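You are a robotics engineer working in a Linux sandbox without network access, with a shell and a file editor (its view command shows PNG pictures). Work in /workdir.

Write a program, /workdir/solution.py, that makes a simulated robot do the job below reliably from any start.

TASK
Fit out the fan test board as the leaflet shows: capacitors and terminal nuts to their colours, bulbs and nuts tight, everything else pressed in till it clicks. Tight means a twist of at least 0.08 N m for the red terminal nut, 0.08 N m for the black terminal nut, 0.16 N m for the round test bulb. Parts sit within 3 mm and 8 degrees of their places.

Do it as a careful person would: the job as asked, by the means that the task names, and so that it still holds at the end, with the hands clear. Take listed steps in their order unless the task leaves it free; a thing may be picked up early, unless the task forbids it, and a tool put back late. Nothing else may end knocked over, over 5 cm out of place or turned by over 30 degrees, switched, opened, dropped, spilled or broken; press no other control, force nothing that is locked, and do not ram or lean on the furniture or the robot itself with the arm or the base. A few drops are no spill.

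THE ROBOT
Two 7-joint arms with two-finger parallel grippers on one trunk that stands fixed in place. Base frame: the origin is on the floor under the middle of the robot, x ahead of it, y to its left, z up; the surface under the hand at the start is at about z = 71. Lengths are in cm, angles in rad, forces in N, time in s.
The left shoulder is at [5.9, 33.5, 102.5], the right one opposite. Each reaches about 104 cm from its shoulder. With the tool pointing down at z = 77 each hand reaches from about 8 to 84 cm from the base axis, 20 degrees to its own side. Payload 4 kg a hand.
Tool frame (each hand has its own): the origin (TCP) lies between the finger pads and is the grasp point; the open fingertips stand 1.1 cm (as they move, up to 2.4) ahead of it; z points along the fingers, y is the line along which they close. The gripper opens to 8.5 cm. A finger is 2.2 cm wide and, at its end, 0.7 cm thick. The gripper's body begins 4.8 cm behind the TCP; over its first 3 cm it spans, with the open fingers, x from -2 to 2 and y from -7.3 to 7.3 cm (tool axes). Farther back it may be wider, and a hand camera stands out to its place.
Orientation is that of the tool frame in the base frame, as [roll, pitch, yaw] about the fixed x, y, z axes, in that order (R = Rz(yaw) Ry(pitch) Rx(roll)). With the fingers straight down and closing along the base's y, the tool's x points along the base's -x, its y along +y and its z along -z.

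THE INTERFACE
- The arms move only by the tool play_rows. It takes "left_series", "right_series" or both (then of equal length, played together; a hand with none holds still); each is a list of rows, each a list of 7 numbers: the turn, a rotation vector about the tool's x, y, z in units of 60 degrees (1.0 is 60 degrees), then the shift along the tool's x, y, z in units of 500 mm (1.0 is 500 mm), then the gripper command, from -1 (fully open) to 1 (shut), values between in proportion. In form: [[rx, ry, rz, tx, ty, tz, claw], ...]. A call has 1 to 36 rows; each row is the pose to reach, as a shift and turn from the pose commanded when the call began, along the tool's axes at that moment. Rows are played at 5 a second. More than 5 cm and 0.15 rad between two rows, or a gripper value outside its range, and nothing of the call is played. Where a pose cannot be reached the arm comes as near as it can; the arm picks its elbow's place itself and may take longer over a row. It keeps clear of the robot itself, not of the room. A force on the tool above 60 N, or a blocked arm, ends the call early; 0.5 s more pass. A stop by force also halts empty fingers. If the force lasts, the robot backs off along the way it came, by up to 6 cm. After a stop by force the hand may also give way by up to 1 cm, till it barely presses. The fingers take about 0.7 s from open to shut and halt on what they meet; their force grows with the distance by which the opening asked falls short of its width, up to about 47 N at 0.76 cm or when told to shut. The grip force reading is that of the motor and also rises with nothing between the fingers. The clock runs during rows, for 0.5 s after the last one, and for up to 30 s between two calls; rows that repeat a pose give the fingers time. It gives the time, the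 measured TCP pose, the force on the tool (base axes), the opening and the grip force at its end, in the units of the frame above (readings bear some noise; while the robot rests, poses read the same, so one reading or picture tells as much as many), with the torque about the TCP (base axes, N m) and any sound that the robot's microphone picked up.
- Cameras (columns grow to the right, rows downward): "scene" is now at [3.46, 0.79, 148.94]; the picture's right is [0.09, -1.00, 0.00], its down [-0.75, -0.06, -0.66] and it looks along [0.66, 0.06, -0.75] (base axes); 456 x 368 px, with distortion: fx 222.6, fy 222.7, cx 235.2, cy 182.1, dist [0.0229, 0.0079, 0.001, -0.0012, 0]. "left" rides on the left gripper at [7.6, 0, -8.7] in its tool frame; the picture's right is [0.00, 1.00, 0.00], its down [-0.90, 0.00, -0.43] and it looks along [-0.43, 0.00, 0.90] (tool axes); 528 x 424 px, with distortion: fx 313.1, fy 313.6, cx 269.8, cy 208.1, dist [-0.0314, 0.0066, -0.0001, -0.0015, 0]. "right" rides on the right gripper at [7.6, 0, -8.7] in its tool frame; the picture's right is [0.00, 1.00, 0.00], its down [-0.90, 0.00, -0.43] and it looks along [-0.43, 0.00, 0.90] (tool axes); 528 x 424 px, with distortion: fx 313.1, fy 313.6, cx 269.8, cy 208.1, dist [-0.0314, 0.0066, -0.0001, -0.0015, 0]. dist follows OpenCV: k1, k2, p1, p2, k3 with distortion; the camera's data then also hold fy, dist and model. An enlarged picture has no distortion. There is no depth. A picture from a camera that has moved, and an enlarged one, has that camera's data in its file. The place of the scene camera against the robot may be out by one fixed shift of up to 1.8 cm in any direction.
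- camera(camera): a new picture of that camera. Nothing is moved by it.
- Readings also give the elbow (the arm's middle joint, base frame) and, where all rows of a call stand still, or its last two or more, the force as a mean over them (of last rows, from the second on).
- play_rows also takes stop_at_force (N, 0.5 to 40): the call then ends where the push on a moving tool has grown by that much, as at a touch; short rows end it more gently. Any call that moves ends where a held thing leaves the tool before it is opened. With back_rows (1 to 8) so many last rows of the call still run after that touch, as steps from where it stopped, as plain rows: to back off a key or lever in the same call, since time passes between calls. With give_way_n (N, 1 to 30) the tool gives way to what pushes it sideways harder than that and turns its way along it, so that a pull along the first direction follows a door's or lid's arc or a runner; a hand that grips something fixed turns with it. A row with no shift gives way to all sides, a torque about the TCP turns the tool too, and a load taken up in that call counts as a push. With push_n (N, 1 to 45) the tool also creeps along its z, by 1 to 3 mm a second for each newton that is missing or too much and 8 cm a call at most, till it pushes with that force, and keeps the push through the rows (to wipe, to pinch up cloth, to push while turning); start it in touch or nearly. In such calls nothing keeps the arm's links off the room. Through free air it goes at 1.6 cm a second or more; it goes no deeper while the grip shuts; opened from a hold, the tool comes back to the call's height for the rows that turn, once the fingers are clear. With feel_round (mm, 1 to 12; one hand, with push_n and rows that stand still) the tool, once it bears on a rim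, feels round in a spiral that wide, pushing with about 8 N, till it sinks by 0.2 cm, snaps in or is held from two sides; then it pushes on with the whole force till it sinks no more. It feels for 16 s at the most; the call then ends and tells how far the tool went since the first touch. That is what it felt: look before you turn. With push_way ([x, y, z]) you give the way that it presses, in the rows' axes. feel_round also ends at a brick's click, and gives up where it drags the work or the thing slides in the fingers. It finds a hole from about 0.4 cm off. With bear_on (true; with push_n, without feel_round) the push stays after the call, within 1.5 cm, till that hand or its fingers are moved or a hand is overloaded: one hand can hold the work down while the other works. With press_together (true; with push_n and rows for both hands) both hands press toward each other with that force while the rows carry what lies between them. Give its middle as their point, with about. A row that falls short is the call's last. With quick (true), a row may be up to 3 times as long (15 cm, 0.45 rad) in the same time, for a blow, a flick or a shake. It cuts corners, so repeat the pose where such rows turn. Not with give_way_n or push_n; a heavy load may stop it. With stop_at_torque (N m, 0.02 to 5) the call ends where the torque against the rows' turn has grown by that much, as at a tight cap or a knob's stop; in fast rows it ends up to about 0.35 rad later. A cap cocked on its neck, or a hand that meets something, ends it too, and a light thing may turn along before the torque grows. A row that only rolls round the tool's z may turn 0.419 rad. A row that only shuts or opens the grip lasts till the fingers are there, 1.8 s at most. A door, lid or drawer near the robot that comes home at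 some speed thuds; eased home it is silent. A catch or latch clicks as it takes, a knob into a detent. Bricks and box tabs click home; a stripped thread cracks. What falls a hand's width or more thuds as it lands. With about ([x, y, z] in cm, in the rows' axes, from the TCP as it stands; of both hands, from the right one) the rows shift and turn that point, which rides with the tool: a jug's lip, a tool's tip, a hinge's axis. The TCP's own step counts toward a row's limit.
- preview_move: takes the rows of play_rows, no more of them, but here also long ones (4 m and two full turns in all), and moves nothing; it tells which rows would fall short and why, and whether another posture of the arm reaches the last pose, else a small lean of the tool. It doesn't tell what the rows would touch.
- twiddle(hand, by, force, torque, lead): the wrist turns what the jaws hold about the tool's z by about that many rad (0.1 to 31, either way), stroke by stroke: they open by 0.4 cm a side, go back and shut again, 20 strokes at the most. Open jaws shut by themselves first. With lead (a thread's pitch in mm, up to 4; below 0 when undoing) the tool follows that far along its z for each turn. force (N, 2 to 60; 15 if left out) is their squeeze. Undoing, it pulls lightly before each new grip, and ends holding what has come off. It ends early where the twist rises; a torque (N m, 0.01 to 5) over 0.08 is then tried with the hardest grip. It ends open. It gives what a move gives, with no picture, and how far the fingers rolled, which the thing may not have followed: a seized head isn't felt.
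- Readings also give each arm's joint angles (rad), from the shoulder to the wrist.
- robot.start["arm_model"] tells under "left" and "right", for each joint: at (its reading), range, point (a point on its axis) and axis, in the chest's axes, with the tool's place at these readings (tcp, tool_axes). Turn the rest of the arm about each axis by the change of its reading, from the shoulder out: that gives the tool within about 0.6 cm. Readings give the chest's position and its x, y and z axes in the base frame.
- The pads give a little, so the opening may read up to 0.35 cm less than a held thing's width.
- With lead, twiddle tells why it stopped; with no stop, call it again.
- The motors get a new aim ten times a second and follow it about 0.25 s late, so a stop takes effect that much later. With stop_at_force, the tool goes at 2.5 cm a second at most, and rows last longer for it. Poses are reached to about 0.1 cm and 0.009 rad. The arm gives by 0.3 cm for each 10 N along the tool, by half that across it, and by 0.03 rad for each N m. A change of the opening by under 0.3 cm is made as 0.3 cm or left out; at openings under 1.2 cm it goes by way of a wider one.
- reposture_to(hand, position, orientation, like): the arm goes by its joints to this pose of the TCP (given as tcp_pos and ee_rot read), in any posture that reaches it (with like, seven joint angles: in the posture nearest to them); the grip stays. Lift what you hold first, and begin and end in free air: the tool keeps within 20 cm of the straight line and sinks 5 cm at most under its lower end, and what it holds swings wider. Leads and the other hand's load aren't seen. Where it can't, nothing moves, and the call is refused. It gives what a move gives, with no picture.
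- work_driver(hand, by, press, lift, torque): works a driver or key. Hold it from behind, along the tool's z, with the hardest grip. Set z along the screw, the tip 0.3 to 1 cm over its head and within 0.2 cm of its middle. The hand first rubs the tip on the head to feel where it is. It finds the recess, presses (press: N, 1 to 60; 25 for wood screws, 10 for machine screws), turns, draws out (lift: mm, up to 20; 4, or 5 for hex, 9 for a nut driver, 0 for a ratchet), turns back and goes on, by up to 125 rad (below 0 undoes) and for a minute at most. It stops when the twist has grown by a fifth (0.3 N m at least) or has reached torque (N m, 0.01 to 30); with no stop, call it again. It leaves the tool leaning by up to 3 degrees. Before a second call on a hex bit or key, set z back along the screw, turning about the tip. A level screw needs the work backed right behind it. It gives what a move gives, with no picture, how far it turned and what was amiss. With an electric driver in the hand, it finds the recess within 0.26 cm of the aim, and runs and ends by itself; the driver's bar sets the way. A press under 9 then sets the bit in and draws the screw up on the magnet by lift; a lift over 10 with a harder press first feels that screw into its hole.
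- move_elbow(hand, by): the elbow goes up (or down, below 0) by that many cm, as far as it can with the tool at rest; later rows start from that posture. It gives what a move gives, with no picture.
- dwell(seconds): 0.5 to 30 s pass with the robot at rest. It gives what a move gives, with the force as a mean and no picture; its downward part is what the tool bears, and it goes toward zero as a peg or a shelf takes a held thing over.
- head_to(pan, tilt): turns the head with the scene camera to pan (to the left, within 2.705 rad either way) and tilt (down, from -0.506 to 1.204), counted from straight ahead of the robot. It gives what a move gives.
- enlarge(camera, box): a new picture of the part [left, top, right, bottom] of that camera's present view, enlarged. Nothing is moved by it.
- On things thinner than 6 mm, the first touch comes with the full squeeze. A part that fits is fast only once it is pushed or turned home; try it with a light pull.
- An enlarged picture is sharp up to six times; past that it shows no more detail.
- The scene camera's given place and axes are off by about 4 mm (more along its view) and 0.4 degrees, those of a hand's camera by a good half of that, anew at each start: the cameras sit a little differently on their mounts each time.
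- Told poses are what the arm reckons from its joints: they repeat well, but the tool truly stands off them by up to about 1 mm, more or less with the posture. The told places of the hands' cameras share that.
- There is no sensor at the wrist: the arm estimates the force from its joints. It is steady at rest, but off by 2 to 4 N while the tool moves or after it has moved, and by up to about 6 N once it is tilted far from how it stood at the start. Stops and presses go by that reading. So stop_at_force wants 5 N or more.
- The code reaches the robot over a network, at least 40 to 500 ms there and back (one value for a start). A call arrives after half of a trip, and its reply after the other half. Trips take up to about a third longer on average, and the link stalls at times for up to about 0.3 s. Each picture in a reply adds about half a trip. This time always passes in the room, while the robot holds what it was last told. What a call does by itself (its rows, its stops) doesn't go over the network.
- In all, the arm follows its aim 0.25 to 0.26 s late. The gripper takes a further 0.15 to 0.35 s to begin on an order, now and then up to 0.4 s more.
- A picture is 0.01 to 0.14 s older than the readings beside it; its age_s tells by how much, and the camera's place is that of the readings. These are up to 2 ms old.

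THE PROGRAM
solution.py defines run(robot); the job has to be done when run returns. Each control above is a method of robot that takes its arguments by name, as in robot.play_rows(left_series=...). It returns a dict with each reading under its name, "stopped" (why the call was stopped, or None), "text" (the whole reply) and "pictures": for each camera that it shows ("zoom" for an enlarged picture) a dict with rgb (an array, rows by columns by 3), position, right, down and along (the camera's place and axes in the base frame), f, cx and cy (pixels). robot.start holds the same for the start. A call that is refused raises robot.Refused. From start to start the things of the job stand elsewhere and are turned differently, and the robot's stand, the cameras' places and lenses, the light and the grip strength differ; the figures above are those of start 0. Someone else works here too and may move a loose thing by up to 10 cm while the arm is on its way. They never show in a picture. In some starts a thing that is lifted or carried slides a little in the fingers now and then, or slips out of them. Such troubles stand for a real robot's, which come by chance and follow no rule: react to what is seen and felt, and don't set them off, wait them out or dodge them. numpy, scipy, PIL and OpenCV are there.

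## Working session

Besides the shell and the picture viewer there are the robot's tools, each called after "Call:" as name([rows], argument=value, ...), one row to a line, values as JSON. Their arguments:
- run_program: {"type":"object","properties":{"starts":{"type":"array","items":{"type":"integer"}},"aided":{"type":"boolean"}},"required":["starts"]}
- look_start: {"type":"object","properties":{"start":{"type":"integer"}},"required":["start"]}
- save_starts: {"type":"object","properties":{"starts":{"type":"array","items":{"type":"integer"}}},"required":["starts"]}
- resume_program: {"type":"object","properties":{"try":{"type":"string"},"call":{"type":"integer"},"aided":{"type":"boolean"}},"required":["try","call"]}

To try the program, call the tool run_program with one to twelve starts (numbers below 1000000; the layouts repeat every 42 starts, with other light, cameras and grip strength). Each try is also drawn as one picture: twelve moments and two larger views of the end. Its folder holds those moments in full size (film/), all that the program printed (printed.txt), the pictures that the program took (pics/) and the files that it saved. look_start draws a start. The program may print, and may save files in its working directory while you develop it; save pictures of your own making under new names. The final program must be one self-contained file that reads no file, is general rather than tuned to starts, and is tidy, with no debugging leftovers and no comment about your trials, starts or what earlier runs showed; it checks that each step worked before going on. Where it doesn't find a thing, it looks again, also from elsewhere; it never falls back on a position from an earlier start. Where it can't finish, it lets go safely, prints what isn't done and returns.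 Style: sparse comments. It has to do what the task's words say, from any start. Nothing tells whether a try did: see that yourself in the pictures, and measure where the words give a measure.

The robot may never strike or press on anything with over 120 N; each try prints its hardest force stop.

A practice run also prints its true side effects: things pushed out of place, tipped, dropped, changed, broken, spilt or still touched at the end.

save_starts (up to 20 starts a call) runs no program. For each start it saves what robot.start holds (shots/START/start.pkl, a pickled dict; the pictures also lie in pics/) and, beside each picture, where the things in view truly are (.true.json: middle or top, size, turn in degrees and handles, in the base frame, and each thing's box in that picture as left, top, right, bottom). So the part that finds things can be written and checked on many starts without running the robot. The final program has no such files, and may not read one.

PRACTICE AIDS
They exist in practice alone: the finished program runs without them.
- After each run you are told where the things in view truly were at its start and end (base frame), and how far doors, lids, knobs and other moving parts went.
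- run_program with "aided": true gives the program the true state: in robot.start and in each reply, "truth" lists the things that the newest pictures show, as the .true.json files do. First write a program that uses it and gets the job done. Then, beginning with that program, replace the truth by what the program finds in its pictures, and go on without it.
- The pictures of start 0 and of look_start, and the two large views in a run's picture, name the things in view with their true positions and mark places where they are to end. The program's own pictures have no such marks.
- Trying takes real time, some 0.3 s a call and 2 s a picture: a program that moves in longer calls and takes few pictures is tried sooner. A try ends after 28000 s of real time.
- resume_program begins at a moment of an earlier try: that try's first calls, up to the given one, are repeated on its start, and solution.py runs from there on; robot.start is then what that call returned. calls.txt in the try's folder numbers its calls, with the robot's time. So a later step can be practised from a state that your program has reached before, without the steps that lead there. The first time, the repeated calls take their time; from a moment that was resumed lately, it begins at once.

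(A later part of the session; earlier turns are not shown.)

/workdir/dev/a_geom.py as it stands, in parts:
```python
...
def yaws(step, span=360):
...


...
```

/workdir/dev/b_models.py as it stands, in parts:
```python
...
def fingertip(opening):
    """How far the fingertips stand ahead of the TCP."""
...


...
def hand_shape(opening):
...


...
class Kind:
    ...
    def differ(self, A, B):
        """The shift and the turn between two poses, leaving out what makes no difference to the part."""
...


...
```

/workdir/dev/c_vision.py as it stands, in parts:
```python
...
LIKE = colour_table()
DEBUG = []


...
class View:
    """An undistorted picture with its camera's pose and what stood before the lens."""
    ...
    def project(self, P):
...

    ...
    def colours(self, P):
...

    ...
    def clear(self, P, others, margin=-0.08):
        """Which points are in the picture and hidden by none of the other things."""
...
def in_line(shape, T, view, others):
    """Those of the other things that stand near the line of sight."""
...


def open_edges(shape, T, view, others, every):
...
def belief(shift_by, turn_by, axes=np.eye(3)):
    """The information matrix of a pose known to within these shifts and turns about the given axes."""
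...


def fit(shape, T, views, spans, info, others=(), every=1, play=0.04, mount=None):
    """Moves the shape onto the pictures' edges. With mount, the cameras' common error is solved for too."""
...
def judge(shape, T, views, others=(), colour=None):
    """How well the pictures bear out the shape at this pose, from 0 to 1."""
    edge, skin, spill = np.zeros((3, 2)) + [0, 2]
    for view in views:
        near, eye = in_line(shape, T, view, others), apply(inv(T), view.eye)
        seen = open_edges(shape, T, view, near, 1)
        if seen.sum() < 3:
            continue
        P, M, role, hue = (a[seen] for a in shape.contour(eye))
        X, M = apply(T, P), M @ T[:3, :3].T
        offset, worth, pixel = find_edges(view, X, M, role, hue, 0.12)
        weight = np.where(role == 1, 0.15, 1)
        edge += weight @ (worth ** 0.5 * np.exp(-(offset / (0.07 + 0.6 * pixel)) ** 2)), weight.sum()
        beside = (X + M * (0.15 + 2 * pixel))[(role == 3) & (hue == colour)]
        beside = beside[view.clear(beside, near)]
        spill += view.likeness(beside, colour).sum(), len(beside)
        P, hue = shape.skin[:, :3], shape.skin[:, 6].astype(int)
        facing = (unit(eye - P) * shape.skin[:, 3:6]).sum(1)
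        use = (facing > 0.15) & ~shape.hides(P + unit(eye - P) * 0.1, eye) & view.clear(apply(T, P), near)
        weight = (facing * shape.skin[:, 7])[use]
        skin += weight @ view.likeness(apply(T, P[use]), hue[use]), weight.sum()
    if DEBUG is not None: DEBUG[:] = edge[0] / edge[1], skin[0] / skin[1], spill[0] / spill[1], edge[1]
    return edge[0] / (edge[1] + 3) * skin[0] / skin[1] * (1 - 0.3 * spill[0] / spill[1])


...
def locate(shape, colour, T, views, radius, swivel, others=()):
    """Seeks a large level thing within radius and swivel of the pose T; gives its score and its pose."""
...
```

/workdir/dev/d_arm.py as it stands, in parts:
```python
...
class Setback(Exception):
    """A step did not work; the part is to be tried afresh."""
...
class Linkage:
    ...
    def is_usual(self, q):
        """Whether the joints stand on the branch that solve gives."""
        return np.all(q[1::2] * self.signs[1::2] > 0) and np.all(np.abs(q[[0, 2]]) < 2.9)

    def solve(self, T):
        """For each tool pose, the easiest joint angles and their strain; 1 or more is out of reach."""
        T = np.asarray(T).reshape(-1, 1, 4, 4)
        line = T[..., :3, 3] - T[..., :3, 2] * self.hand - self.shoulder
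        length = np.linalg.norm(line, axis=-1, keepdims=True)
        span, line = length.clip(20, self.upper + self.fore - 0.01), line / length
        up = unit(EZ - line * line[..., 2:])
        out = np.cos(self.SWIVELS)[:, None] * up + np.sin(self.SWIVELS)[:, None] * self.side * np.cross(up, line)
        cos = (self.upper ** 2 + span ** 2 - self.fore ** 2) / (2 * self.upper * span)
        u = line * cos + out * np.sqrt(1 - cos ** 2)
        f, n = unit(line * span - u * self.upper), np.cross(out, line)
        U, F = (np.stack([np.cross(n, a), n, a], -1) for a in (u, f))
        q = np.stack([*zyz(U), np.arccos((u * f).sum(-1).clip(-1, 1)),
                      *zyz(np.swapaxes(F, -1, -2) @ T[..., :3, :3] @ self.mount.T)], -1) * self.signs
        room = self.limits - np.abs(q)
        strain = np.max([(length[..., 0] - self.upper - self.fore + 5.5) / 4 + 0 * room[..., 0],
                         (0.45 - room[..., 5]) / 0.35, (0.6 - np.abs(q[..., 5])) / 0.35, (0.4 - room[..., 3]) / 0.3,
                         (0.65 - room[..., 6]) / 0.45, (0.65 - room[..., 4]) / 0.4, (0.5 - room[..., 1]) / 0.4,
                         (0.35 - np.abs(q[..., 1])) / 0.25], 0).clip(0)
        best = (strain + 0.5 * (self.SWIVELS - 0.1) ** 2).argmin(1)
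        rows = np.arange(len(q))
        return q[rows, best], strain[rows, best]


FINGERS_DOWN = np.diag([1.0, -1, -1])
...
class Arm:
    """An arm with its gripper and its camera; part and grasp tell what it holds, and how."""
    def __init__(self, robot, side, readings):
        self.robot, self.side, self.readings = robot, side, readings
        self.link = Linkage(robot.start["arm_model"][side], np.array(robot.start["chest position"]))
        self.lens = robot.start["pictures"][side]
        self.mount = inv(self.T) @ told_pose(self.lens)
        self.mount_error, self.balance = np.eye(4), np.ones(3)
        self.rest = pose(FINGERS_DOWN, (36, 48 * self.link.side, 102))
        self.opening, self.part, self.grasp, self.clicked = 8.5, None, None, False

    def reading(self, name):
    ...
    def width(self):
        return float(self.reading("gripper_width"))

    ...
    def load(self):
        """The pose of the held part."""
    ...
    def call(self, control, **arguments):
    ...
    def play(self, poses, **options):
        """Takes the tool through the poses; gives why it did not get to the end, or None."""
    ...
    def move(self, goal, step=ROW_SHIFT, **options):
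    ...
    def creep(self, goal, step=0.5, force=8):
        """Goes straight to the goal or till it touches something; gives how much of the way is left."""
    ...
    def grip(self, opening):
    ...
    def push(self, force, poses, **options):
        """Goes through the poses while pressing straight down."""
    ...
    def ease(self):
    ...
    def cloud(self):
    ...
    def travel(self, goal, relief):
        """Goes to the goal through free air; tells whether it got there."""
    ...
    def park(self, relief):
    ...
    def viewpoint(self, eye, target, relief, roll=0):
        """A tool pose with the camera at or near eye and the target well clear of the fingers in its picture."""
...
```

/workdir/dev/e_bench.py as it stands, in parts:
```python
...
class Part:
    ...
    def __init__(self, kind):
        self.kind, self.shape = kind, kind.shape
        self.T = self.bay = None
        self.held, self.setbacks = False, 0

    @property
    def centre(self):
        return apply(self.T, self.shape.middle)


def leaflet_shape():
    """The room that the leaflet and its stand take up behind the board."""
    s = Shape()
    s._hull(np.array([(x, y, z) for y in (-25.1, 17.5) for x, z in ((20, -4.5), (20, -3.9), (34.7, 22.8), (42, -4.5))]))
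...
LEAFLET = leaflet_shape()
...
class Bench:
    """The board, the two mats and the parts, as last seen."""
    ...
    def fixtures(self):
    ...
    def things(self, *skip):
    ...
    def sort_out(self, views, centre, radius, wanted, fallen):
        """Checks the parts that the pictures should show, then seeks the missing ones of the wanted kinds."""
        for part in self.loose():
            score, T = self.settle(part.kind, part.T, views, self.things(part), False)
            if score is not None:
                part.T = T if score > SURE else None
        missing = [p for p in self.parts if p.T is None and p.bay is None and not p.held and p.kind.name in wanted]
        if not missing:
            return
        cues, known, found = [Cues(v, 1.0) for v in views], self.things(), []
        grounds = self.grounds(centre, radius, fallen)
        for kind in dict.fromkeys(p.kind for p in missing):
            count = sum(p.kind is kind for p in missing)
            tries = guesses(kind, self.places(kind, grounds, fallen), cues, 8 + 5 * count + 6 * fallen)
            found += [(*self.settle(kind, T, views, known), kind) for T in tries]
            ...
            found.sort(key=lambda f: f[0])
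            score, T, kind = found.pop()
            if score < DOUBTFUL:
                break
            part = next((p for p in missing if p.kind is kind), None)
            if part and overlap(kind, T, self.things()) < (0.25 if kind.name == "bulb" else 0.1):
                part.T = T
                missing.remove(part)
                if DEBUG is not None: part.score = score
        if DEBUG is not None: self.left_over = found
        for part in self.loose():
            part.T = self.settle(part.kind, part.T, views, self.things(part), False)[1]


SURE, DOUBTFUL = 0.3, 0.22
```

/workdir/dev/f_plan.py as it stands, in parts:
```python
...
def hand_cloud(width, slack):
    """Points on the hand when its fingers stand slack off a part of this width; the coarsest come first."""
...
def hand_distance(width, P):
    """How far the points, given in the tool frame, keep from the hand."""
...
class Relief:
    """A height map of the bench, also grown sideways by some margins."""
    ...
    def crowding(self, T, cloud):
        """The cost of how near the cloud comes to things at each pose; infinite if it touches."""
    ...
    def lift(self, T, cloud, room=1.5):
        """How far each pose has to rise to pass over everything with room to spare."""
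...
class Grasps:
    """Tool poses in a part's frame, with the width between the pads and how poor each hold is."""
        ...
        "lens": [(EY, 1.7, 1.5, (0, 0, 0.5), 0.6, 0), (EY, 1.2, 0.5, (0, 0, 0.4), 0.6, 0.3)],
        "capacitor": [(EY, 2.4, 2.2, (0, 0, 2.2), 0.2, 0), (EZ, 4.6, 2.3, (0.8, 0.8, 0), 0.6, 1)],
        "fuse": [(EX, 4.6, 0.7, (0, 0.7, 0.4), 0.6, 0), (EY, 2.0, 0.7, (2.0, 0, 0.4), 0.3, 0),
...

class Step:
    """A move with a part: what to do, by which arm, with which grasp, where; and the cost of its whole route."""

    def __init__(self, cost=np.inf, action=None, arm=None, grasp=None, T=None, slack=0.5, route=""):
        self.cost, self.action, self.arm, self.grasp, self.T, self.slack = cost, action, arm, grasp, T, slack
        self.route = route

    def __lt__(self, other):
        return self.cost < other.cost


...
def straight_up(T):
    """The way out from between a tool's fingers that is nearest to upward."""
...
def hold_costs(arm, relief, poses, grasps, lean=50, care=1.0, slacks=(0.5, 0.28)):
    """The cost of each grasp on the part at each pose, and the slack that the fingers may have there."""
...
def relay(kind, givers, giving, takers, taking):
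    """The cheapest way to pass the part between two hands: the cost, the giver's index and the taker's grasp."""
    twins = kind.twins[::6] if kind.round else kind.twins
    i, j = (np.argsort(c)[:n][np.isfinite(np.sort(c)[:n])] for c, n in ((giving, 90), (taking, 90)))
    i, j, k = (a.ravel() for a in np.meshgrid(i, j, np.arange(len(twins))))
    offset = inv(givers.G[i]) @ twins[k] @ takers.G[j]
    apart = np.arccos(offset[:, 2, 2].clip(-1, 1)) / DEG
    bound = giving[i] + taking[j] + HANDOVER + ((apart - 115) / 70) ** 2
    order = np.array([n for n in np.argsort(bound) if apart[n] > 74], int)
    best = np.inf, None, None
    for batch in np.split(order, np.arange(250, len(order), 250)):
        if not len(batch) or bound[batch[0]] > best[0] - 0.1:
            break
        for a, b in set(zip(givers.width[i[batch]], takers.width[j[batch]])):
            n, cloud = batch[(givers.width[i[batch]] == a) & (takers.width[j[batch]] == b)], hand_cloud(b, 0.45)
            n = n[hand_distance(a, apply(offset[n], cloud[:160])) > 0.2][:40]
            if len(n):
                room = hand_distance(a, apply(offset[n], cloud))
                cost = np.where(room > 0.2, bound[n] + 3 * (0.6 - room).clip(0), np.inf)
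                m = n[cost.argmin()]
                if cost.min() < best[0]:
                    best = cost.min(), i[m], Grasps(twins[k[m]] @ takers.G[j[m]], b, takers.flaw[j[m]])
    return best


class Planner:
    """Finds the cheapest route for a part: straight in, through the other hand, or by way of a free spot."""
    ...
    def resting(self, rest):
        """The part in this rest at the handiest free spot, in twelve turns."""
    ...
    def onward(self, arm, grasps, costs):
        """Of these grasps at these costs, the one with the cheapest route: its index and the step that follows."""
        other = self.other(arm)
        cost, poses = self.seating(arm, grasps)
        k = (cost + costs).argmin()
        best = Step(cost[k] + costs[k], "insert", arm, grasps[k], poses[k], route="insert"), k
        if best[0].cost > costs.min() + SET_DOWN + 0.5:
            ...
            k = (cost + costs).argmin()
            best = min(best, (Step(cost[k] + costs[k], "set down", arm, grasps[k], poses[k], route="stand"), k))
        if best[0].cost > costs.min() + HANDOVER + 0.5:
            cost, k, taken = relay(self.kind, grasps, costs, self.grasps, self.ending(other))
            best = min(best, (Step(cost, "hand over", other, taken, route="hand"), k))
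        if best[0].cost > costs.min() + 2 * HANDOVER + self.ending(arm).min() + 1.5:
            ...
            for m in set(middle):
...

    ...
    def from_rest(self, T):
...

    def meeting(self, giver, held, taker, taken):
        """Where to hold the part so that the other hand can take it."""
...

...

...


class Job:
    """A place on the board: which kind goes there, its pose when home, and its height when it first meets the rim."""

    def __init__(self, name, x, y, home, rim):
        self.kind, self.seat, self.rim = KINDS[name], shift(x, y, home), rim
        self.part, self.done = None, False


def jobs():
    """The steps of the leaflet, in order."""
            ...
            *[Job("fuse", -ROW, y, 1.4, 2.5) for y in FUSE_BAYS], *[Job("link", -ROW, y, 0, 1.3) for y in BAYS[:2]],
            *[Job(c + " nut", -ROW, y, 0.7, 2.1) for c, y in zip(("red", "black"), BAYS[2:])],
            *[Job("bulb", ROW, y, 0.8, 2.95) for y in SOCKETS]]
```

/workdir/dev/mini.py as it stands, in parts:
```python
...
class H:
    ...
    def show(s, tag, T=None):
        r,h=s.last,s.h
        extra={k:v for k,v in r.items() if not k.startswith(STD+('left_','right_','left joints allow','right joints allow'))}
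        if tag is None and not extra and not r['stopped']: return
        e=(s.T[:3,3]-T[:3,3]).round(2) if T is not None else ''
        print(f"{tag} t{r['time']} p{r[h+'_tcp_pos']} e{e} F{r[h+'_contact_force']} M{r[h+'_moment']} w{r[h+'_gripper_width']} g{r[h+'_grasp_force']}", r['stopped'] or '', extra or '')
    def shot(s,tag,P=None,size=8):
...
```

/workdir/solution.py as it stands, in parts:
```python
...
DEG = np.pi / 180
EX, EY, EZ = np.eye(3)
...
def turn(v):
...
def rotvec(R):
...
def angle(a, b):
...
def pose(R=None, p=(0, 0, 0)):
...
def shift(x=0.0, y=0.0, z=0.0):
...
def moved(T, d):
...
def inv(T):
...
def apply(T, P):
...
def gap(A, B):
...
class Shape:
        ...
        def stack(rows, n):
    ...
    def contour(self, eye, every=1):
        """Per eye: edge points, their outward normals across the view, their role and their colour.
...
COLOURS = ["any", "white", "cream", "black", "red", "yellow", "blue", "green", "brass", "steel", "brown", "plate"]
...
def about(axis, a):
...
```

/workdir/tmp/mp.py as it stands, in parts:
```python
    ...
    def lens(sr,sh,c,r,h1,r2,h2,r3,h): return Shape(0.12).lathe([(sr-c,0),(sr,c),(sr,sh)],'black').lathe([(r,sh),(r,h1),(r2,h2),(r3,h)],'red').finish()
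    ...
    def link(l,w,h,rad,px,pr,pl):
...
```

```bash
cd /workdir && python3 - <<'E'
s=open('dev/d_arm.py').read()
s=s.replace('''        """Whether the joints stand on the branch that solve gives."""
        return np.all(q[1::2] * self.signs[1::2] > 0) and np.all(np.abs(q[[0, 2]]) < 2.9)
''','''        """Whether the joints stand as solve would have them: the wrist not folded over, the shoulder not wound up."""
        return q[5] * self.signs[5] > 0 and q[1] * self.signs[1] > -0.3 and np.all(np.abs(q[[0, 2]]) < 2.9)
''')
open('dev/d_arm.py','w').write(s)
s=open('dev/f_plan.py').read()
s=s.replace('''                room = hand_distance(a, apply(offset[n], cloud))
''','''                room = np.minimum(hand_distance(a, apply(offset[n], cloud)),
                                  hand_distance(a + 0.8, apply(offset[n], hand_cloud(b, 0.0))) + 0.1)
''')
s=s.replace('''class Step:''','''def single(grasp):
    return Grasps([grasp.G], [grasp.width], [grasp.flaw])


class Step:''')
s=s.replace('''    def meeting(self, giver''','''    def from_hand(self, arm):
        return self.onward(arm, single(arm.grasp), np.zeros(1))[0]

    def meeting(self, giver''')
s=s.replace('''class Job:
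    """A place on the board: which kind goes there, its pose when home, and its height when it first meets the rim."""

    def __init__(self, name, x, y, home, rim):
        self.kind, self.seat, self.rim = KINDS[name], shift(x, y, home), rim
        self.part, self.done = None, False
''','''def centred(width, z, tilts):
    """Tool poses that pinch a part's axis at height z from above, leaning by each of the tilts."""
    R = about(EY, np.array(tilts) * DEG) @ FINGERS_DOWN
    return Grasps(pose(R, z * EZ - R[:, :, 2] * (fingertip(width) - 0.9)), np.full(len(R), width), np.zeros(len(R)))


def strokes(arm, relief, T, grasps, slack):
    """The handiest stroke that screws in a part standing at T: its cost, the grasp, and the part's first and last turn."""
    poses = T @ pose(about(EZ, -np.arange(24) * 15 * DEG))
    cost, best = hold_costs(arm, relief, poses, grasps, 47, 1.0, (slack,))[0], (np.inf, None, 0, 0)
    for k in range(len(grasps)):
        wrist = arm.link.solve(poses @ grasps.G[k])[0][:, 6]
        for first in range(24):
            run = (first + np.arange(21)) % 24
            fine = np.isfinite(cost[run, k]) & (np.abs(np.diff(wrist[run], prepend=wrist[first])) < 1)
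            for n in range(3, np.argmin([*fine, False]) + 1):
                price = cost[run[:n], k].max() + 14 / n
                if price < best[0]:
                    best = price, grasps[k], -first * 15 * DEG, -(first + n - 1) * 15 * DEG
    return best


class Job:
    """A place on the board: which kind goes there, its pose when home, and how much higher it meets the rim."""

    def __init__(self, name, x, y, home, rim, pitch=0.0):
        self.kind, self.seat, self.depth, self.pitch = KINDS[name], shift(x, y, home), rim - home, pitch
        self.part, self.done = None, False

    def __str__(self):
        return f"{self.kind.name} at ({self.seat[0, 3]:.1f}, {self.seat[1, 3]:.1f}) on the board"
''')
s=s.replace('''Job(c + " nut", -ROW, y, 0.7, 2.1)''','''Job(c + " nut", -ROW, y, 0.7, 2.1, 0.12)''').replace('''Job("bulb", ROW, y, 0.8, 2.95)''','''Job("bulb", ROW, y, 0.8, 2.95, 0.36)''')
open('dev/f_plan.py','w').write(s)
E
cat > dev/g_job.py <<'E'


# ---------------------------------------------------------------- the job

# Per side: where the camera stands and what it looks at, from the board's middle, and how the hand is turned.
SURVEY = {"right": [(-20, -30, -9, -30, 0), (-4, -42, -7, -32, 0), (3, -40, 11, -32, 0), (-8, -32, 11, -30, 0),
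                    (1, -20, 10, -28, 0), (1, -26, -7, -28, 0), (-12, -12, -11, -18, 0), (-8, -8, 0, 0, 70),
                    (-8, -2, 0, 0, -70)],
          "left": [(-20, 30, -9, 30, 0), (-4, 42, -7, 32, 0), (-4, 38, 6, 32, 0), (2, 22, 5, 30, 0),
                   (1, 26, -7, 28, 0), (-10, 24, 4, 30, 0), (-12, 12, -11, 18, 0), (-8, 8, 0, 0, -70),
                   (-8, 2, 0, 0, 70)]}
STOCK = {"right": list(KINDS)[:8], "left": list(KINDS)[8:]}
CLOSE_UP = (0.3, 0.2, 0.14, 0.1, 0.07, 0.05)


def squeeze(kind, width):
    """The opening to ask for: shut, but gentle on glass."""
    return width - 0.6 if kind.name == "bulb" and width > 4 else 0.0


def end_over_end(kind, T):
    """The pose with the part's two ends changed over."""
    return T @ pose(None, kind.shape.middle) @ pose(about(EY, np.pi)) @ pose(None, -kind.shape.middle)


class Fitter:
    def __init__(self, robot):
        readings = dict(robot.start)
        self.robot, self.jobs = robot, jobs()
        self.arms = [Arm(robot, side, readings) for side in ("left", "right")]
        self.bench = Bench([job.kind.name for job in self.jobs])

    def other(self, arm):
        return self.arms[self.arms[0] is arm]

    def go(self, arm, goal, relief, needed=True):
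        if not self.other(arm).part:
            self.other(arm).park(relief)
        if not arm.travel(goal, relief) and needed:
            raise Setback(f"the {arm.side} arm does not reach its goal")

    def view_from(self, arm, eye, target, relief, roll=0):
        self.go(arm, arm.viewpoint(eye, target, relief, roll), relief, False)
        return arm.view()

    # ------------------------------------------------------------ finding things

    def find_board(self):
        """Finds the board roughly with the head's camera."""
        picture, (pan, tilt) = self.robot.start["pictures"]["scene"], self.robot.start["head pan, tilt"]
        best = 0, None
        for aside in (0, 0.3, -0.3, 0.6, -0.6):
            found = locate(BOARD, "plate", shift(62, 0, 71 + BOARD_HEIGHT), [View(picture)], 24, 12)
            best = max(best, found, key=lambda f: f[0])
            note('board', found[0], found[1][:3, 3])  #D
            if best[0] > 0.15:
                break
            for arm in self.arms:
                arm.move(moved(arm.T, arm.rest[:3, 3] - arm.T[:3, 3]))
            self.robot.head_to(pan=pan + aside, tilt=tilt)
            picture = self.robot.camera(camera="scene")["pictures"]["scene"]
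        self.bench.board = self.bench.origin = best[1]

    def calibrate(self, arm, views):
        """Fits the board together with the error of the camera's mount, and takes the plate as a grey card."""
        told = views[0].T
        board = locate(BOARD, "plate", self.bench.board, views[-3:], 4, 6)[1]
        board = fit(BOARD, board, views, (0.5, 0.4, 0.3, 0.2, 0.15, 0.1), belief((1, 1, 0.05), (0.002, 0.002, 0.1)),
                    every=2, mount=belief(0.2, 0.004))
        arm.mount_error = arm.mount_error @ inv(told) @ views[0].T
        plate = apply(board, BOARD.skin[BOARD.skin[:, 6] == COLOURS.index("plate"), :3])
        light = np.log(np.vstack([v.colours(plate[v.clear(plate, [])]) for v in views]) + 1)
        gain = np.exp((-0.045, 0, 0.043) - np.median(light - light.mean(1, keepdims=True), 0))
        arm.balance = arm.balance * gain
        for view in views:
            view.rgb *= np.float32(gain)
        self.bench.board = self.bench.origin = board
        note('calib', arm.side, arm.mount_error[:3, 3], rotvec(arm.mount_error[:3, :3]) / DEG, gain, board[:3, 3], eul(board), judge(BOARD, board, views))  #D

    def survey(self, arm):
        bench, relief = self.bench, Relief(self.bench)
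        views = [self.view_from(arm, apply(bench.origin, np.array([x, y, 32.5])),
                                apply(bench.origin, np.array([u, v, -BOARD_HEIGHT])), relief, roll)
                 for x, y, u, v, roll in SURVEY[arm.side]]
        self.calibrate(arm, views)
        beside = bench.origin @ shift(-6.3, 30.5 * arm.link.side, MAT_HEIGHT - BOARD_HEIGHT)
        score, bench.mats[arm.side] = locate(MATS[arm.side], "mat", beside, views[:6], 6, 12, [(BOARD, bench.board)])
        bench.sort_out(views, bench.origin[:3, 3] + (0, 24 * arm.link.side, 0), 26, STOCK[arm.side], False)
        note('mat', score, [(p.kind.name, p.centre.round(1), round(p.score, 2)) if p.T is not None else p.kind.name + ' MISSING' for p in bench.parts if p.kind.name in STOCK[arm.side]])  #D
        snap('survey', views[:6], bench.things())  #D

    def inspect(self, spot, radius):
        """Looks at a patch of the bench from four sides and brings what is known of it up to date."""
        bench, relief = self.bench, Relief(self.bench)
        spot = np.array([*spot[:2], bench.table])
        arm = self.arms[int(spot[1] < 0)]
        views = [self.view_from(arm, spot + (x, y, 22 + radius), spot, relief)
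                 for x, y in ((-13, 0), (-3, -10), (4, 0), (-3, 10))]
        bench.sort_out(views, spot, radius, KINDS, True)
        note('inspect', spot, [p.kind.name for p in bench.parts if p.T is None and p.bay is None])  #D
        snap('inspect', views, bench.things())  #D

    def seek(self, part):
        """Looks for a lost part, first where it was last seen and then all over the bench."""
        spots = [apply(self.bench.origin, np.array([x, y, 0])) for x in (-11, 7) for y in (-38, -19, 0, 19, 38)]
        near = part.last_seen
        if near is None:
            near = apply(self.bench.origin, np.array([0, 28 if part.kind.name in STOCK["left"] else -28, 0]))
        else:
            self.inspect(near, 12)
        for spot in sorted(spots, key=lambda s: np.linalg.norm(s - near)):
            if part.T is not None:
                return
            self.inspect(spot, 13)
        if part.T is None:
            raise Setback(f"no {part.kind.name} is to be found")

    def recognise(self, kind, T, view, others, info):
        """Fits a part to a close picture, both ways round if its ends look alike; gives its score and its pose."""
        found = []
        for guess in [T] + [end_over_end(kind, T)] * (kind.family in ("capacitor", "rocker", "knob")):
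            U = fit(kind.shape, guess, [view], (0.45, 0.35) + CLOSE_UP, info, others, play=0.005)
            found.append((judge(kind.shape, U, [view], others, kind.colour), U))
        note('  recognise', kind.name, [round(f[0], 2) for f in found], np.round(kind.differ(T, found[0][1]), 2))  #D
        return found[-1] if found[-1][0] > 1.15 * found[0][0] + 0.03 else found[0]

    def check_grasp(self, arm):
        """Measures how the part sits in the fingers; tells whether that is much as it was taken to be."""
        kind, others = arm.part.kind, self.bench.things()
        view = arm.view(apply(arm.load, kind.shape.middle), kind.shape.reach + 0.7)
        believed, axes = arm.load, arm.T[:3, :3]
        loose = 0.2 if kind.name == "bulb" else 0.02
        info = belief((0.3, 0.12, 0.3), (loose, 0.2, loose), axes)
        score, T = self.recognise(kind, believed, view, others, info)
        if score < 0.42:
            pivot = arm.T @ shift(z=fingertip(arm.width) - 0.6)
            tries = [pivot @ pose(about(EY, a * DEG), (x, 0, z)) @ inv(pivot) @ believed
                     for a in (0, -20, 20, -45, 45) for x, z in ((0, 0), (0, 0.6), (0.6, 0), (-0.6, 0), (0, -0.6))]
            tries = [fit(kind.shape, U, [view], (0.45, 0.3, 0.2, 0.14), info, others, 2, 0.005) for U in tries]
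            U = max(tries, key=lambda U: judge(kind.shape, U, [view], others, kind.colour))
            score, T = max((score * 1.1, T), self.recognise(kind, U, view, others, info), key=lambda f: f[0])
        note('  in hand', round(score, 2), (apply(T, kind.shape.middle) - apply(believed, kind.shape.middle)) @ axes, rotvec(T[:3, :3] @ believed[:3, :3].T) @ axes / DEG)  #D
        snap('hand', [view], [(kind.shape, T)], others)  #D
        if score > 0.15:
            arm.grasp = Grasps(inv(T) @ arm.T, arm.grasp.width, arm.grasp.flaw)
        return score <= 0.15 or np.all(np.less(kind.differ(believed, T), (0.3, 0.1)))

    def check_board(self, arm, job, radius):
        """Measures where the board is, around the job's place and as this camera sees it."""
        bench = self.bench
        held = [(arm.part.shape, arm.load)] if arm.part else []
        view = arm.view(apply(bench.board @ job.seat, job.depth * EZ), radius, held)
        others = bench.things()[1:]
        board = fit(BOARD, bench.board, [view], (0.5, 0.35, 0.25) * (radius > 5) + CLOSE_UP[1:],
                    belief((1, 1, 0.04), (0.002, 0.002, 0.02)), others, play=0.005)
        score = judge(BOARD, board, [view], others)
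        note('  board', round(score, 2), (board @ job.seat - bench.board @ job.seat)[:3, 3], eul(board))  #D
        snap('board', [view], [(BOARD, board), *held], others)  #D
        bench.board = board

    # ------------------------------------------------------------ moving parts

    def shut(self, arm, part, grasp):
        arm.grip(squeeze(part.kind, grasp.width))
        if not -0.4 < arm.width - grasp.width < 0.3:
            note('  BAD WIDTH', arm.width, grasp.width)  #D
            arm.grip(max(arm.width, grasp.width) + 0.8)
            return False
        arm.part, arm.grasp = part, grasp
        return True

    def let_go(self, arm, slack=0.4):
        arm.part = None
        arm.grip(arm.width + 2 * slack)

    def draw_out(self, arm):
        arm.move(moved(arm.T, 2.2 * straight_up(arm.T)), 0.6)

    def reach_down(self, arm, goal, relief):
        """Brings the open fingers down round a part; tells whether nothing was in their way."""
        near = moved(goal, 1.8 * straight_up(goal))
        self.go(arm, moved(near, EZ * max(0.8, relief.lift(near, arm.cloud(), 0.7))), relief)
        return arm.creep(near) < 0.4 and arm.creep(goal, 0.3) < 0.35

    def pick(self, part, step):
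        arm, kind, bench = step.arm, part.kind, self.bench
        relief = Relief(bench)
        self.other(arm).park(relief)
        arm.opening = step.grasp.width + 2 * step.slack
        watch = step.T @ step.grasp.G @ shift(z=-5.5)
        self.go(arm, moved(watch, EZ * relief.lift(watch, arm.cloud())), relief)
        view = arm.view(part.centre, kind.shape.reach + 2)
        score, T = self.recognise(kind, step.T, view, bench.things(part), belief((0.5, 0.5, 0.07), (0.07, 0.07, 0.3)))
        snap('pick', [view], [(kind.shape, T)], bench.things(part))  #D
        if score < DOUBTFUL:
            part.lose()
            raise Setback(f"the {kind.name} is not where it was")
        part.T = T
        if np.any(np.greater(kind.differ(step.T, T), (0.35, 0.12))):
            return
        if not (self.reach_down(arm, T @ step.grasp.G, relief) and self.shut(arm, part, step.grasp)):
            self.draw_out(arm)
            part.lose()
            raise Setback(f"the fingers missed the {kind.name}")
        arm.grasp = Grasps(step.grasp.G @ shift(*(inv(T @ step.grasp.G) @ arm.T)[:3, 3] * (1, 0, 1)),
                           step.grasp.width, step.grasp.flaw)
        part.held = True
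        self.draw_out(arm)
        arm.move(moved(arm.T, EZ * relief.lift(arm.T, arm.cloud(), 0.5)), 1.5)
        self.check_grasp(arm)

    def hand_over(self, giver, step, planner):
        taker, part, relief = step.arm, giver.part, planner.relief
        spot = planner.meeting(giver, giver.grasp, taker, step.grasp)
        if spot is None:
            raise Setback("the hands cannot meet")
        self.go(giver, spot @ giver.grasp.G, relief)
        if not self.check_grasp(giver):
            return
        taker.opening = step.grasp.width + 0.9
        self.go(taker, giver.load @ step.grasp.G @ shift(z=-13), relief)
        taker.move(giver.load @ step.grasp.G @ shift(z=-5), 2, stop_at_force=10)
        view = taker.view(apply(giver.load, part.shape.middle), part.shape.reach + 1.5, [giver.blind])
        T = fit(part.shape, giver.load, [view], CLOSE_UP, belief((0.2, 0.2, 0.1), 0.02, view.T[:3, :3]), play=0.005)
        note('  taker sees', round(judge(part.shape, T, [view], (), part.kind.colour), 2), (apply(T, part.shape.middle) - apply(giver.load, part.shape.middle)) @ taker.T[:3, :3])  #D
        snap('taker', [view], [(part.shape, T)])  #D
        goal = T @ step.grasp.G
        if not (taker.creep(goal @ shift(z=-2)) < 0.4 and taker.creep(goal, 0.3) < 0.35
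                and self.shut(taker, part, step.grasp)):
            taker.move(goal @ shift(z=-12), 1.5)
            raise Setback(f"the {taker.side} hand missed the {part.kind.name}")
        self.let_go(giver)
        giver.move(giver.T @ shift(z=-7), 0.8)
        giver.park(relief)
        self.check_grasp(taker)

    def set_down(self, arm, step, relief):
        part = arm.part
        self.go(arm, moved(step.T @ arm.grasp.G, 2.5 * EZ), relief)
        self.check_grasp(arm)
        arm.creep(moved(step.T @ arm.grasp.G, 0.5 * EZ))
        arm.creep(moved(step.T @ arm.grasp.G, -0.6 * EZ), 0.12, 6)
        part.T, part.held = moved(arm.load, EZ * (step.T - arm.load)[2, 3]), False
        self.let_go(arm, 0.5)
        self.draw_out(arm)

    # ------------------------------------------------------------ fitting parts

    def insert(self, arm, job, step, relief):
        """Starts the held part into its place; tells whether it stayed in the fingers as planned."""
        bench, seat = self.bench, inv(self.bench.board) @ step.T

        def over(height):
            """The tool's pose with the part this far above the rim."""
            return bench.board @ shift(z=job.depth + height) @ seat @ arm.grasp.G

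        def height():
            return (inv(bench.board @ seat) @ arm.load)[2, 3] - job.depth

        self.go(arm, over(2.5 + relief.lift(over(2.5), arm.cloud(), 0.7)), relief)
        if not self.check_grasp(arm):
            return False
        self.check_board(arm, job, 8)
        for attempt in range(4):
            if arm.creep(over(0.8)) > 0.4:
                break
            self.check_grasp(arm)
            self.check_board(arm, job, 4.5)
            arm.move(over(0.25), 0.3)
            note('  aim', (arm.T - over(0.25))[:3, 3], gap(arm.T, over(0.25))[1] / DEG)  #D
            arm.creep(over(-job.depth - 0.2), 0.12)
            note('  TOUCH', job.kind.name, round(height(), 2), 'of', job.depth, (arm.T - over(0))[:2, 3])  #D
            if height() > -0.4 and attempt:
                arm.push(10, [arm.T] * 5, feel_round=3)
                arm.ease()
                note('  FELT', round(height(), 2), (arm.T - over(0))[:2, 3])  #D
            if height() < -0.4:
                return True
        arm.move(moved(arm.T, 2 * EZ), 1)
        raise Setback(f"the {job.kind.name} does not go in")

    def leave_in_place(self, arm, job):
        job.part = arm.part
        job.part.held, job.part.bay = False, job.seat
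        self.let_go(arm, 0.35)
        self.draw_out(arm)

    def press_in(self, arm, job):
        """Presses the held part home as hard as the grip bears."""
        arm.push(26, [arm.T] * 8)
        note('  PUSHED', job.kind.name, (inv(self.bench.board @ job.seat) @ arm.load)[:3, 3], arm.clicked)  #D
        arm.ease()
        job.done = arm.clicked
        self.leave_in_place(arm, job)

    def thumb(self, job):
        """Presses on the part's top with shut fingers till it clicks."""
        bench, shape = self.bench, job.kind.shape
        tilts = np.array([0, 15, -15, 30, -30])
        R = about(EY, tilts * DEG) @ FINGERS_DOWN
        edge = np.stack([0.9 * np.sign(-R[:, 2, 0].round(3)), 0 * tilts, fingertip(0) + 0 * tilts], 1)
        tips = Grasps(pose(R, shape.high[2] * EZ - np.einsum("nij,nj->ni", R, edge)), 0 * tilts, 0 * tilts)
        relief, poses = Relief(bench, job.part), job.seat @ pose(yaws(30 if job.kind.round else 90))
        costs = np.array([hold_costs(arm, relief, bench.board @ poses, tips, 47, 2.0, (0.0,))[0] for arm in self.arms])
        if not np.isfinite(costs.min()):
            raise Setback(f"no finger reaches the {job.kind.name}")
        side, turned, k = np.unravel_index(costs.argmin(), costs.shape)
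        arm, home = self.arms[side], poses[turned] @ tips.G[k]
        arm.opening = 0.0
        self.go(arm, bench.board @ shift(z=job.depth + 2) @ home, Relief(bench))
        self.check_board(arm, job, 8)
        arm.clicked = False
        arm.creep(bench.board @ shift(z=job.depth + 0.3) @ home)
        arm.creep(bench.board @ shift(z=-0.5) @ home, 0.2)
        for force in (35, 45):
            if not arm.clicked:
                arm.push(force, [arm.T] * 8)
                note('  THUMB', job.kind.name, force, (inv(bench.board) @ arm.T - home)[:3, 3], arm.clicked)  #D
        proud = (inv(bench.board) @ arm.T - home)[2, 3]
        arm.ease()
        arm.move(moved(arm.T, 3 * EZ), 1)
        job.done = arm.clicked or proud < 0.15
        if not job.done:
            raise Setback(f"the {job.kind.name} does not click")

    def swivel(self, arm, axis, by, sink=0.0, step=0.12):
        """Poses that turn the tool about an upright axis, clockwise, and lower it by sink."""
        n, pivot = int(abs(by) / step) + 1, pose(None, axis)
        return [pivot @ pose(about(EZ, -by * k / n), -EZ * sink * k / n) @ inv(pivot) @ arm.T for k in range(1, n + 1)]

    def catch_thread(self, arm, job, relief):
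        """Turns the held part under light pressure till a light pull no longer lifts it."""
        for _ in range(3):
            start, foot = arm.T, arm.load[:3, 3]
            ahead = np.array(self.swivel(arm, foot, 2.2))
            free = (arm.link.solve(ahead)[1] < 0.9) & np.isfinite(relief.crowding(ahead, hand_cloud(float(arm.grasp.width), 0.35)))
            ahead = list(ahead[:max(4, np.argmin([*free, False]))])
            arm.push(7, ahead)
            arm.ease()
            low = arm.T[2, 3]
            arm.move(moved(arm.T, 0.5 * EZ), 0.15)
            note('  THREAD', len(ahead) * 0.12, 'sank', start[2, 3] - low, 'rose', arm.T[2, 3] - low, arm.reading('contact_force'))  #D
            if arm.T[2, 3] - low < 0.2:
                arm.move(moved(arm.T, -0.4 * EZ), 0.2)
                return self.leave_in_place(arm, job)
            arm.move(moved(start, 0.3 * EZ))
            arm.creep(moved(start, -0.3 * EZ), 0.12)
        arm.move(moved(arm.T, 3 * EZ), 1)
        raise Setback(f"the thread of the {job.kind.name} does not catch")

    def take_to_turn(self, job, grasps, slack):
        """Puts open fingers round a threaded part; gives the arm, its grasp and how far a stroke may turn."""
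        bench, kind = self.bench, job.kind
        stands = job.seat @ shift(z=0.5)
        plans = [(*strokes(arm, Relief(bench, job.part), bench.board @ job.seat, grasps, slack), arm) for arm in self.arms]
        cost, grasp, first, last, arm = min(plans, key=lambda plan: plan[0])
        if grasp is None:
            raise Setback(f"no hand can turn the {kind.name}")
        relief, hold = Relief(bench), pose(about(EZ, first)) @ grasp.G
        arm.opening = grasp.width + 2 * slack
        self.go(arm, bench.board @ shift(z=4) @ stands @ hold, relief)
        self.check_board(arm, job, 8)
        view, others = arm.view(apply(bench.board @ stands, kind.shape.middle), kind.shape.reach + 1.5), bench.fixtures()
        others = [thing for thing in others if np.linalg.norm(thing[1] - bench.board @ job.seat) > 0.01]
        T = fit(kind.shape, bench.board @ stands, [view], (0.6, 0.45) + CLOSE_UP, belief((0.05, 0.05, 1), 0.03), others, play=0.005)
        note('  STANDS', kind.name, round(judge(kind.shape, T, [view], others, kind.colour), 2), (inv(bench.board @ job.seat) @ T)[:3, 3], eul(T), arm.side, first, last, cost)  #D
        snap('stands', [view], [(kind.shape, T)], others)  #D
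        proud = float(np.clip((inv(bench.board @ job.seat) @ T)[2, 3], 0, job.depth))
        if not self.reach_down(arm, bench.board @ shift(z=proud) @ job.seat @ hold, relief):
            self.draw_out(arm)
            raise Setback(f"the fingers do not get round the {kind.name}")
        return arm, grasp, first - last

    def tighten_nut(self, job):
        arm, _, _ = self.take_to_turn(job, centred(2.44, 1.45, [0]), 0.5)
        for _ in range(6):
            reply = arm.call("twiddle", hand=arm.side, by=20, lead=10 * job.pitch, torque=0.16)
            job.done = "torque asked" in reply["text"]
            if job.done or reply["stopped"]:
                break
        arm.opening = arm.width
        self.draw_out(arm)
        if not job.done:
            raise Setback(f"the {job.kind.name} does not come tight")

    def tighten_bulb(self, job):
        arm, grasp, sweep = self.take_to_turn(job, centred(4.5, 5.35, [0, 15, -15, 30, -30, 45, -45]), 0.4)
        axis, start, turned, stops = (self.bench.board @ job.seat)[:3, 3], arm.T, 0.0, 0
        while stops < 2 and turned < 30:
            arm.grip(squeeze(job.kind, grasp.width))
            before = arm.T
            why = arm.play(self.swivel(arm, axis, sweep, sweep / (2 * np.pi) * job.pitch), stop_at_torque=0.35)
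            done = (-rotvec(arm.T[:3, :3] @ before[:3, :3].T)[2] + 0.3) % (2 * np.pi) - 0.3
            turned, stops = turned + done, stops + 1 if why and done < 0.6 else 0
            note('  STROKE', round(done, 2), round(turned, 1), arm.T[2, 3], arm.reading('moment'), arm.reading('contact_force'), arm.reading('grasp_force'))  #D
            arm.grip(grasp.width + 0.8)
            if stops < 2:
                arm.play(self.swivel(arm, axis, -done))
                arm.move(moved(start, EZ * (arm.T - start)[2, 3]))
        self.draw_out(arm)
        job.done = stops >= 2
        if not job.done:
            raise Setback("the bulb does not come tight")

    # ------------------------------------------------------------ the order of work

    def choose(self, job):
        """The part of the job's kind that is easiest to fit, and how to take it."""
        parts = [p for p in self.bench.parts if p.kind is job.kind and p.bay is None]
        if all(p.T is None for p in parts):
            self.seek(parts[0])
        plans = [(Planner(self.arms, self.bench, p, job).from_rest(p.T), p) for p in parts if p.T is not None]
        step, part = min(plans, key=lambda plan: plan[0].cost + 2 * plan[1].setbacks)
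        if not step.action:
            raise Setback(f"there is no way to take the {job.kind.name}")
        return part, step

    def bring(self, job):
        """Takes a part of the job's kind to its place, a step at a time."""
        for _ in range(12):
            arm = next((arm for arm in self.arms if arm.part), None)
            if arm is None:
                part, step = self.choose(job)
                plan_note(job, step)  #D
                self.pick(part, step)
                continue
            planner = Planner(self.arms, self.bench, arm.part, job)
            step = planner.from_hand(arm)
            plan_note(job, step)  #D
            if not np.isfinite(step.cost):
                raise Setback(f"there is no way on with the {job.kind.name}")
            if step.action == "hand over":
                self.hand_over(arm, step, planner)
            elif step.action == "set down":
                self.set_down(arm, step, planner.relief)
            else:
                arm.clicked = False
                if self.insert(arm, job, step, planner.relief):
                    return self.catch_thread(arm, job, planner.relief) if job.pitch else self.press_in(arm, job)
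        raise Setback(f"the {job.kind.name} does not get to its place")

    def recover(self, job, setback):
        note('SETBACK', setback)  #D
        for arm in self.arms:
            if arm.part and isinstance(setback, Slipped) and arm.width < max(0.5, arm.opening + 0.15):
                arm.part.T, arm.part.held = arm.load, False
                arm.part.lose()
                arm.part = None

    def put_aside(self, job):
        for arm in self.arms:
            if arm.part:
                planner = Planner(self.arms, self.bench, arm.part, job)
                self.set_down(arm, planner.aside(arm), planner.relief)

    def work(self, job):
        checkpoint(self, job)  #D
        for _ in range(4):
            try:
                if job.part is None:
                    self.bring(job)
                if not job.done:
                    {"nut": self.tighten_nut, "bulb": self.tighten_bulb}.get(job.kind.family, self.thumb)(job)
                return
            except Setback as setback:
                self.recover(job, setback)
        self.put_aside(job)

    def run(self):
        if not restore(self):  #D
            self.find_board()
            for arm in reversed(self.arms):
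                self.survey(arm)
        for job in self.jobs:
            if skip(job): continue  #D
            self.work(job)
        for arm in self.arms:
            arm.park(Relief(self.bench))
        for job in self.jobs:
            if not job.done:
                print("Not done:", job)


def run(robot):
    begin(robot)  #D
    Fitter(robot).run()
E
python3 - <<'E'
s=open('/workdir/dev/e_bench.py').read()
s=s.replace('''        self.T = self.bay = None
        self.held, self.setbacks = False, 0
''','''        self.T = self.bay = self.last_seen = None
        self.held, self.setbacks = False, 0
''').replace('''        return apply(self.T, self.shape.middle)
''','''        return apply(self.T, self.shape.middle)

    def lose(self):
        self.last_seen, self.T = self.centre, None
        self.setbacks += 1
''')
s=s.replace('''                part.T = T if score > SURE else None
''','''                part.last_seen, part.T = part.centre, T if score > SURE else None
''')
s=s.replace("if DEBUG is not None: part.score = score","part.score = score  #D").replace("if DEBUG is not None: self.left_over = found","self.left_over = found  #D")
open('/workdir/dev/e_bench.py','w').write(s)
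s=open('/workdir/dev/c_vision.py').read()
s=s.replace("DEBUG = []\n","DEBUG = []  #D\n").replace("    if DEBUG is not None: DEBUG[:] = edge[0] / edge[1], skin[0] / skin[1], spill[0] / spill[1], edge[1]\n","    DEBUG[:] = edge[0] / edge[1], skin[0] / skin[1], spill[0] / spill[1], edge[1]  #D\n")
open('/workdir/dev/c_vision.py','w').write(s)
s=open('/workdir/dev/f_plan.py').read()
s=s.replace('''    def from_hand(self, arm):''','''    def aside(self, arm):
        """How to be rid of the held part: in whichever rest is easiest."""
        poses = np.vstack([self.resting(rest @ S) for rest in self.kind.rests for S in yaws(30 if self.kind.round else 180)])
        cost = hold_costs(arm, self.relief, poses, single(arm.grasp), 60)[0][:, 0]
        return Step(cost.min(), "set down", arm, arm.grasp, poses[cost.argmin()])

    def from_hand(self, arm):''')
open('/workdir/dev/f_plan.py','w').write(s)
E
cat > dev/z_debug.py <<'E'


# DEBUG
import os, pickle, sys, time, glob, traceback
np.set_printoptions(suppress=True, precision=2, linewidth=250)
STATE = dict(calls=0, time=0.0, snaps=0, log=None, robot=None)
def eul(T): return Rotation.from_matrix(T[:3, :3]).as_euler('xyz', degrees=True).round(1)
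def note(*a):
    if STATE['log']:
        print(f"{STATE['time']:7.1f}", *[round(float(x), 2) if isinstance(x, (float, np.floating)) else x for x in a], file=STATE['log'], flush=True)
def begin(robot):
    STATE.update(log=open('log.txt', 'w'), calls_log=open('mycalls.txt', 'w'), robot=robot, time=robot.start['time'], t0=time.time())
    os.makedirs('dbg', exist_ok=True)
def called(arm, control, arguments, reply):
    STATE['time'] = reply.get('time', STATE['time'])
    if control in ('camera', 'enlarge'):
        STATE['truth'] = reply.get('truth'); return
    extra = {k: v for k, v in reply.items() if not k.startswith(('time', 'stopped', 'text', 'pictures', 'truth', 'chest', 'head', 'left_', 'right_', 'left joints allow', 'right joints allow'))}
    args = {k: (len(v) if k.endswith('series') else np.round(v, 2).tolist() if not isinstance(v, str) else v) for k, v in arguments.items()}
    r = lambda n: reply.get(arm.side + '_' + n)
    print(f"{STATE['time']:7.1f}", control, args, 'p', r('tcp_pos'), 'F', r('contact_force'), 'M', r('moment'), 'w', r('gripper_width'), r('grasp_force'), 'q', r('joint angles'), (reply['stopped'] or '')[:110], extra or '', file=STATE['calls_log'], flush=True)
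    if extra or (reply['stopped'] and 'as much as was asked' not in reply['stopped']): note('    !', arm.side, control, (reply['stopped'] or '')[:110], extra or '')
def plan_note(job, step):
    if step.action:
        tool = None if step.T is None else step.T @ step.grasp.G
        note(' >', step.action, step.arm.side, round(float(step.cost), 1), step.route, 'w', step.grasp and float(step.grasp.width), '' if tool is None else (tool[:3, 3].round(1), 'tilt', round(angle(tool[:3, 2], -EZ) / DEG)), step.slack)
def snap(tag, views, items, others=None):
    for v in views:
        im = np.clip(v.rgb[..., ::-1], 0, 255).astype('u1').copy()
        for sh, T in items:
            if sh is LEAFLET: continue
            seen = open_edges(sh, T, v, in_line(sh, T, v, items if others is None else others), 1); P, M, role, _ = sh.contour(apply(inv(T), v.eye))
            for q, r in zip(v.project(apply(T, P[seen])), role[seen]):
                cv2.circle(im, (int(q[0] * 16), int(q[1] * 16)), 16 if len(views) == 1 else 8, [0, (255, 255, 0), (0, 255, 255), (0, 255, 0)][r], -1, cv2.LINE_AA, 4)
        STATE['snaps'] += 1
        name = f"dbg/{STATE['time']:06.1f}_{STATE['snaps']:03d}_{tag}"
        cv2.imwrite(name + '.jpg', im)
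        if len(views) == 1 or tag == 'inspect':
            names = {id(k.shape): k.name for k in KINDS.values()}; names.update({id(BOARD): 'board', id(LEAFLET): 'leaflet', id(MATS['left']): 'left', id(MATS['right']): 'right'})
            blind = lambda s: names.get(id(s)) or next(round(w / 10, 1) for w in range(90) if hand_shape.cache_info() and abs(s.corners[0][:, 1].max() + w / 20) < 0.03)
            pickle.dump(dict(png=cv2.imencode('.jpg', np.clip(v.rgb, 0, 255).astype('u1'), [1, 97])[1], f=v.f, centre=v.centre, T=v.T, blinds=[(blind(s), T) for s, T in v.blinds], items=[(names[id(s)], T) for s, T in items], others=[(names[id(s)], T) for s, T in others or []], truth=STATE.get('truth')), open(name + '.pkl', 'wb'))
def dump(f):
    b = f.bench
    return dict(board=b.board, origin=b.origin, mats=b.mats, parts=[(p.T, p.bay, p.last_seen, p.setbacks) for p in b.parts], jobs=[(None if j.part is None else b.parts.index(j.part), j.done) for j in f.jobs], arms=[(a.mount, a.mount_error, a.balance, a.opening, {k: v for k, v in a.lens.items() if k != 'rgb'}) for a in f.arms], job=None, time=STATE['time'])
def checkpoint(f, job):
    note('=====', f.jobs.index(job), job, 'cpu', round(time.process_time()), 'real', round(time.time() - STATE['t0']))
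    pickle.dump(dump(f), open(f'dbg/state{f.jobs.index(job):02d}.pkl', 'wb'))
def restore(f):
    if not CFG.get('state') or f.robot.start['time'] < 1: return False
    d, b = pickle.load(open(CFG['state'], 'rb')), f.bench
    b.board, b.origin, b.mats = d['board'], d['origin'], d['mats']
    for p, v in zip(b.parts, d['parts']): p.T, p.bay, p.last_seen, p.setbacks = v
    for j, (k, done) in zip(f.jobs, d['jobs']): j.part, j.done = None if k is None else b.parts[k], done
    for a, v in zip(f.arms, d['arms']): a.mount, a.mount_error, a.balance, a.opening = v[:4]
    return True
def skip(job):
    only = CFG.get('only', {}).get(int(round(STATE['robot'].start['pictures']['left']['f'] * 10)))
    return job.done or (only is not None and not any(w in job.kind.name for w in only.split()))
_run = run
def run(robot):
    try: _run(robot)
    except Exception: note(traceback.format_exc()); print('CRASH', traceback.format_exc()[-300:])
    note('END cpu', round(time.process_time()), 'real', round(time.time() - STATE['t0']))
E
cat > dev/mk.py <<'E'
#!/usr/bin/env python3
"""mk.py [final] [start=kinds ...] [state=path]"""
import sys,re,pickle,py_compile
src=''.join(open(f'/workdir/dev/{f}.py').read() for f in 'a_geom b_models c_vision d_arm e_bench f_plan g_job'.split())
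if 'final' in sys.argv:
    src=''.join(l for l in src.splitlines(True) if not l.rstrip().endswith('#D'))
    src=re.sub(r'\n{4,}','\n\n\n',src)
else:
    cfg={'only':{}}
    for a in sys.argv[1:]:
        k,v=a.split('=')
        if k.isdigit(): cfg['only'][int(round(pickle.load(open(f'/workdir/shots/{k}/start.pkl','rb'))['pictures']['left']['f']*10))]=v.replace(',',' ')
        else: cfg[k]=v
    src+=open('/workdir/dev/z_debug.py').read()+f'CFG = {cfg!r}\n'
open('/workdir/solution.py','w').write(src); py_compile.compile('/workdir/solution.py',doraise=True); print(len(src.splitlines()),'lines')
E
chmod +x dev/mk.py
python3 - <<'E'
s=open('/workdir/dev/g_job.py').read()
s=s.replace('''        if not restore(self):  #D
            self.find_board()
            for arm in reversed(self.arms):
                self.survey(arm)
        for job in self.jobs:''','''        self.take_stock()
        for job in self.jobs:''').replace('''    def inspect(self, spot, radius):''','''    def take_stock(self):
        if restore(self): return  #D
        self.find_board()
        for arm in reversed(self.arms):
            self.survey(arm)

    def inspect(self, spot, radius):''')
open('/workdir/dev/g_job.py','w').write(s)
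E
dev/mk.py 0=rocker 2=regulator,knob,lens 8=capacitor 11=fuse 14=link 19=nut 9=bulb; python3 -m pyflakes solution.py | head; tail -1 solution.py
```

```text
2073 lines
CFG = {'only': {3131: 'bulb'}}
python3.13: No module named pyflakes
```

```bash
cd /workdir && sed -i "s/int(round(STATE\['robot'\].start\['pictures'\]\['left'\]\['f'\] \* 10))/int(round(STATE['robot'].start['left_tcp_pos'][0] * 100))/" dev/z_debug.py && sed -i "s/\['pictures'\]\['left'\]\['f'\]\*10/['left_tcp_pos'][0]*100/" dev/mk.py && dev/mk.py 0=rocker 2=regulator,knob,lens 8=capacitor 11=fuse 14=link 19=nut 9=bulb; tail -1 solution.py; wc -l dev/[a-g]_*.py
```

```text
2073 lines
CFG = {'only': {5019: 'rocker', 4467: 'regulator knob lens', 5091: 'capacitor', 4263: 'fuse', 5534: 'link', 4955: 'nut', 5107: 'bulb'}}
   277 dev/a_geom.py
   169 dev/b_models.py
   298 dev/c_vision.py
   239 dev/d_arm.py
   137 dev/e_bench.py
   400 dev/f_plan.py
   489 dev/g_job.py
  2009 total
```

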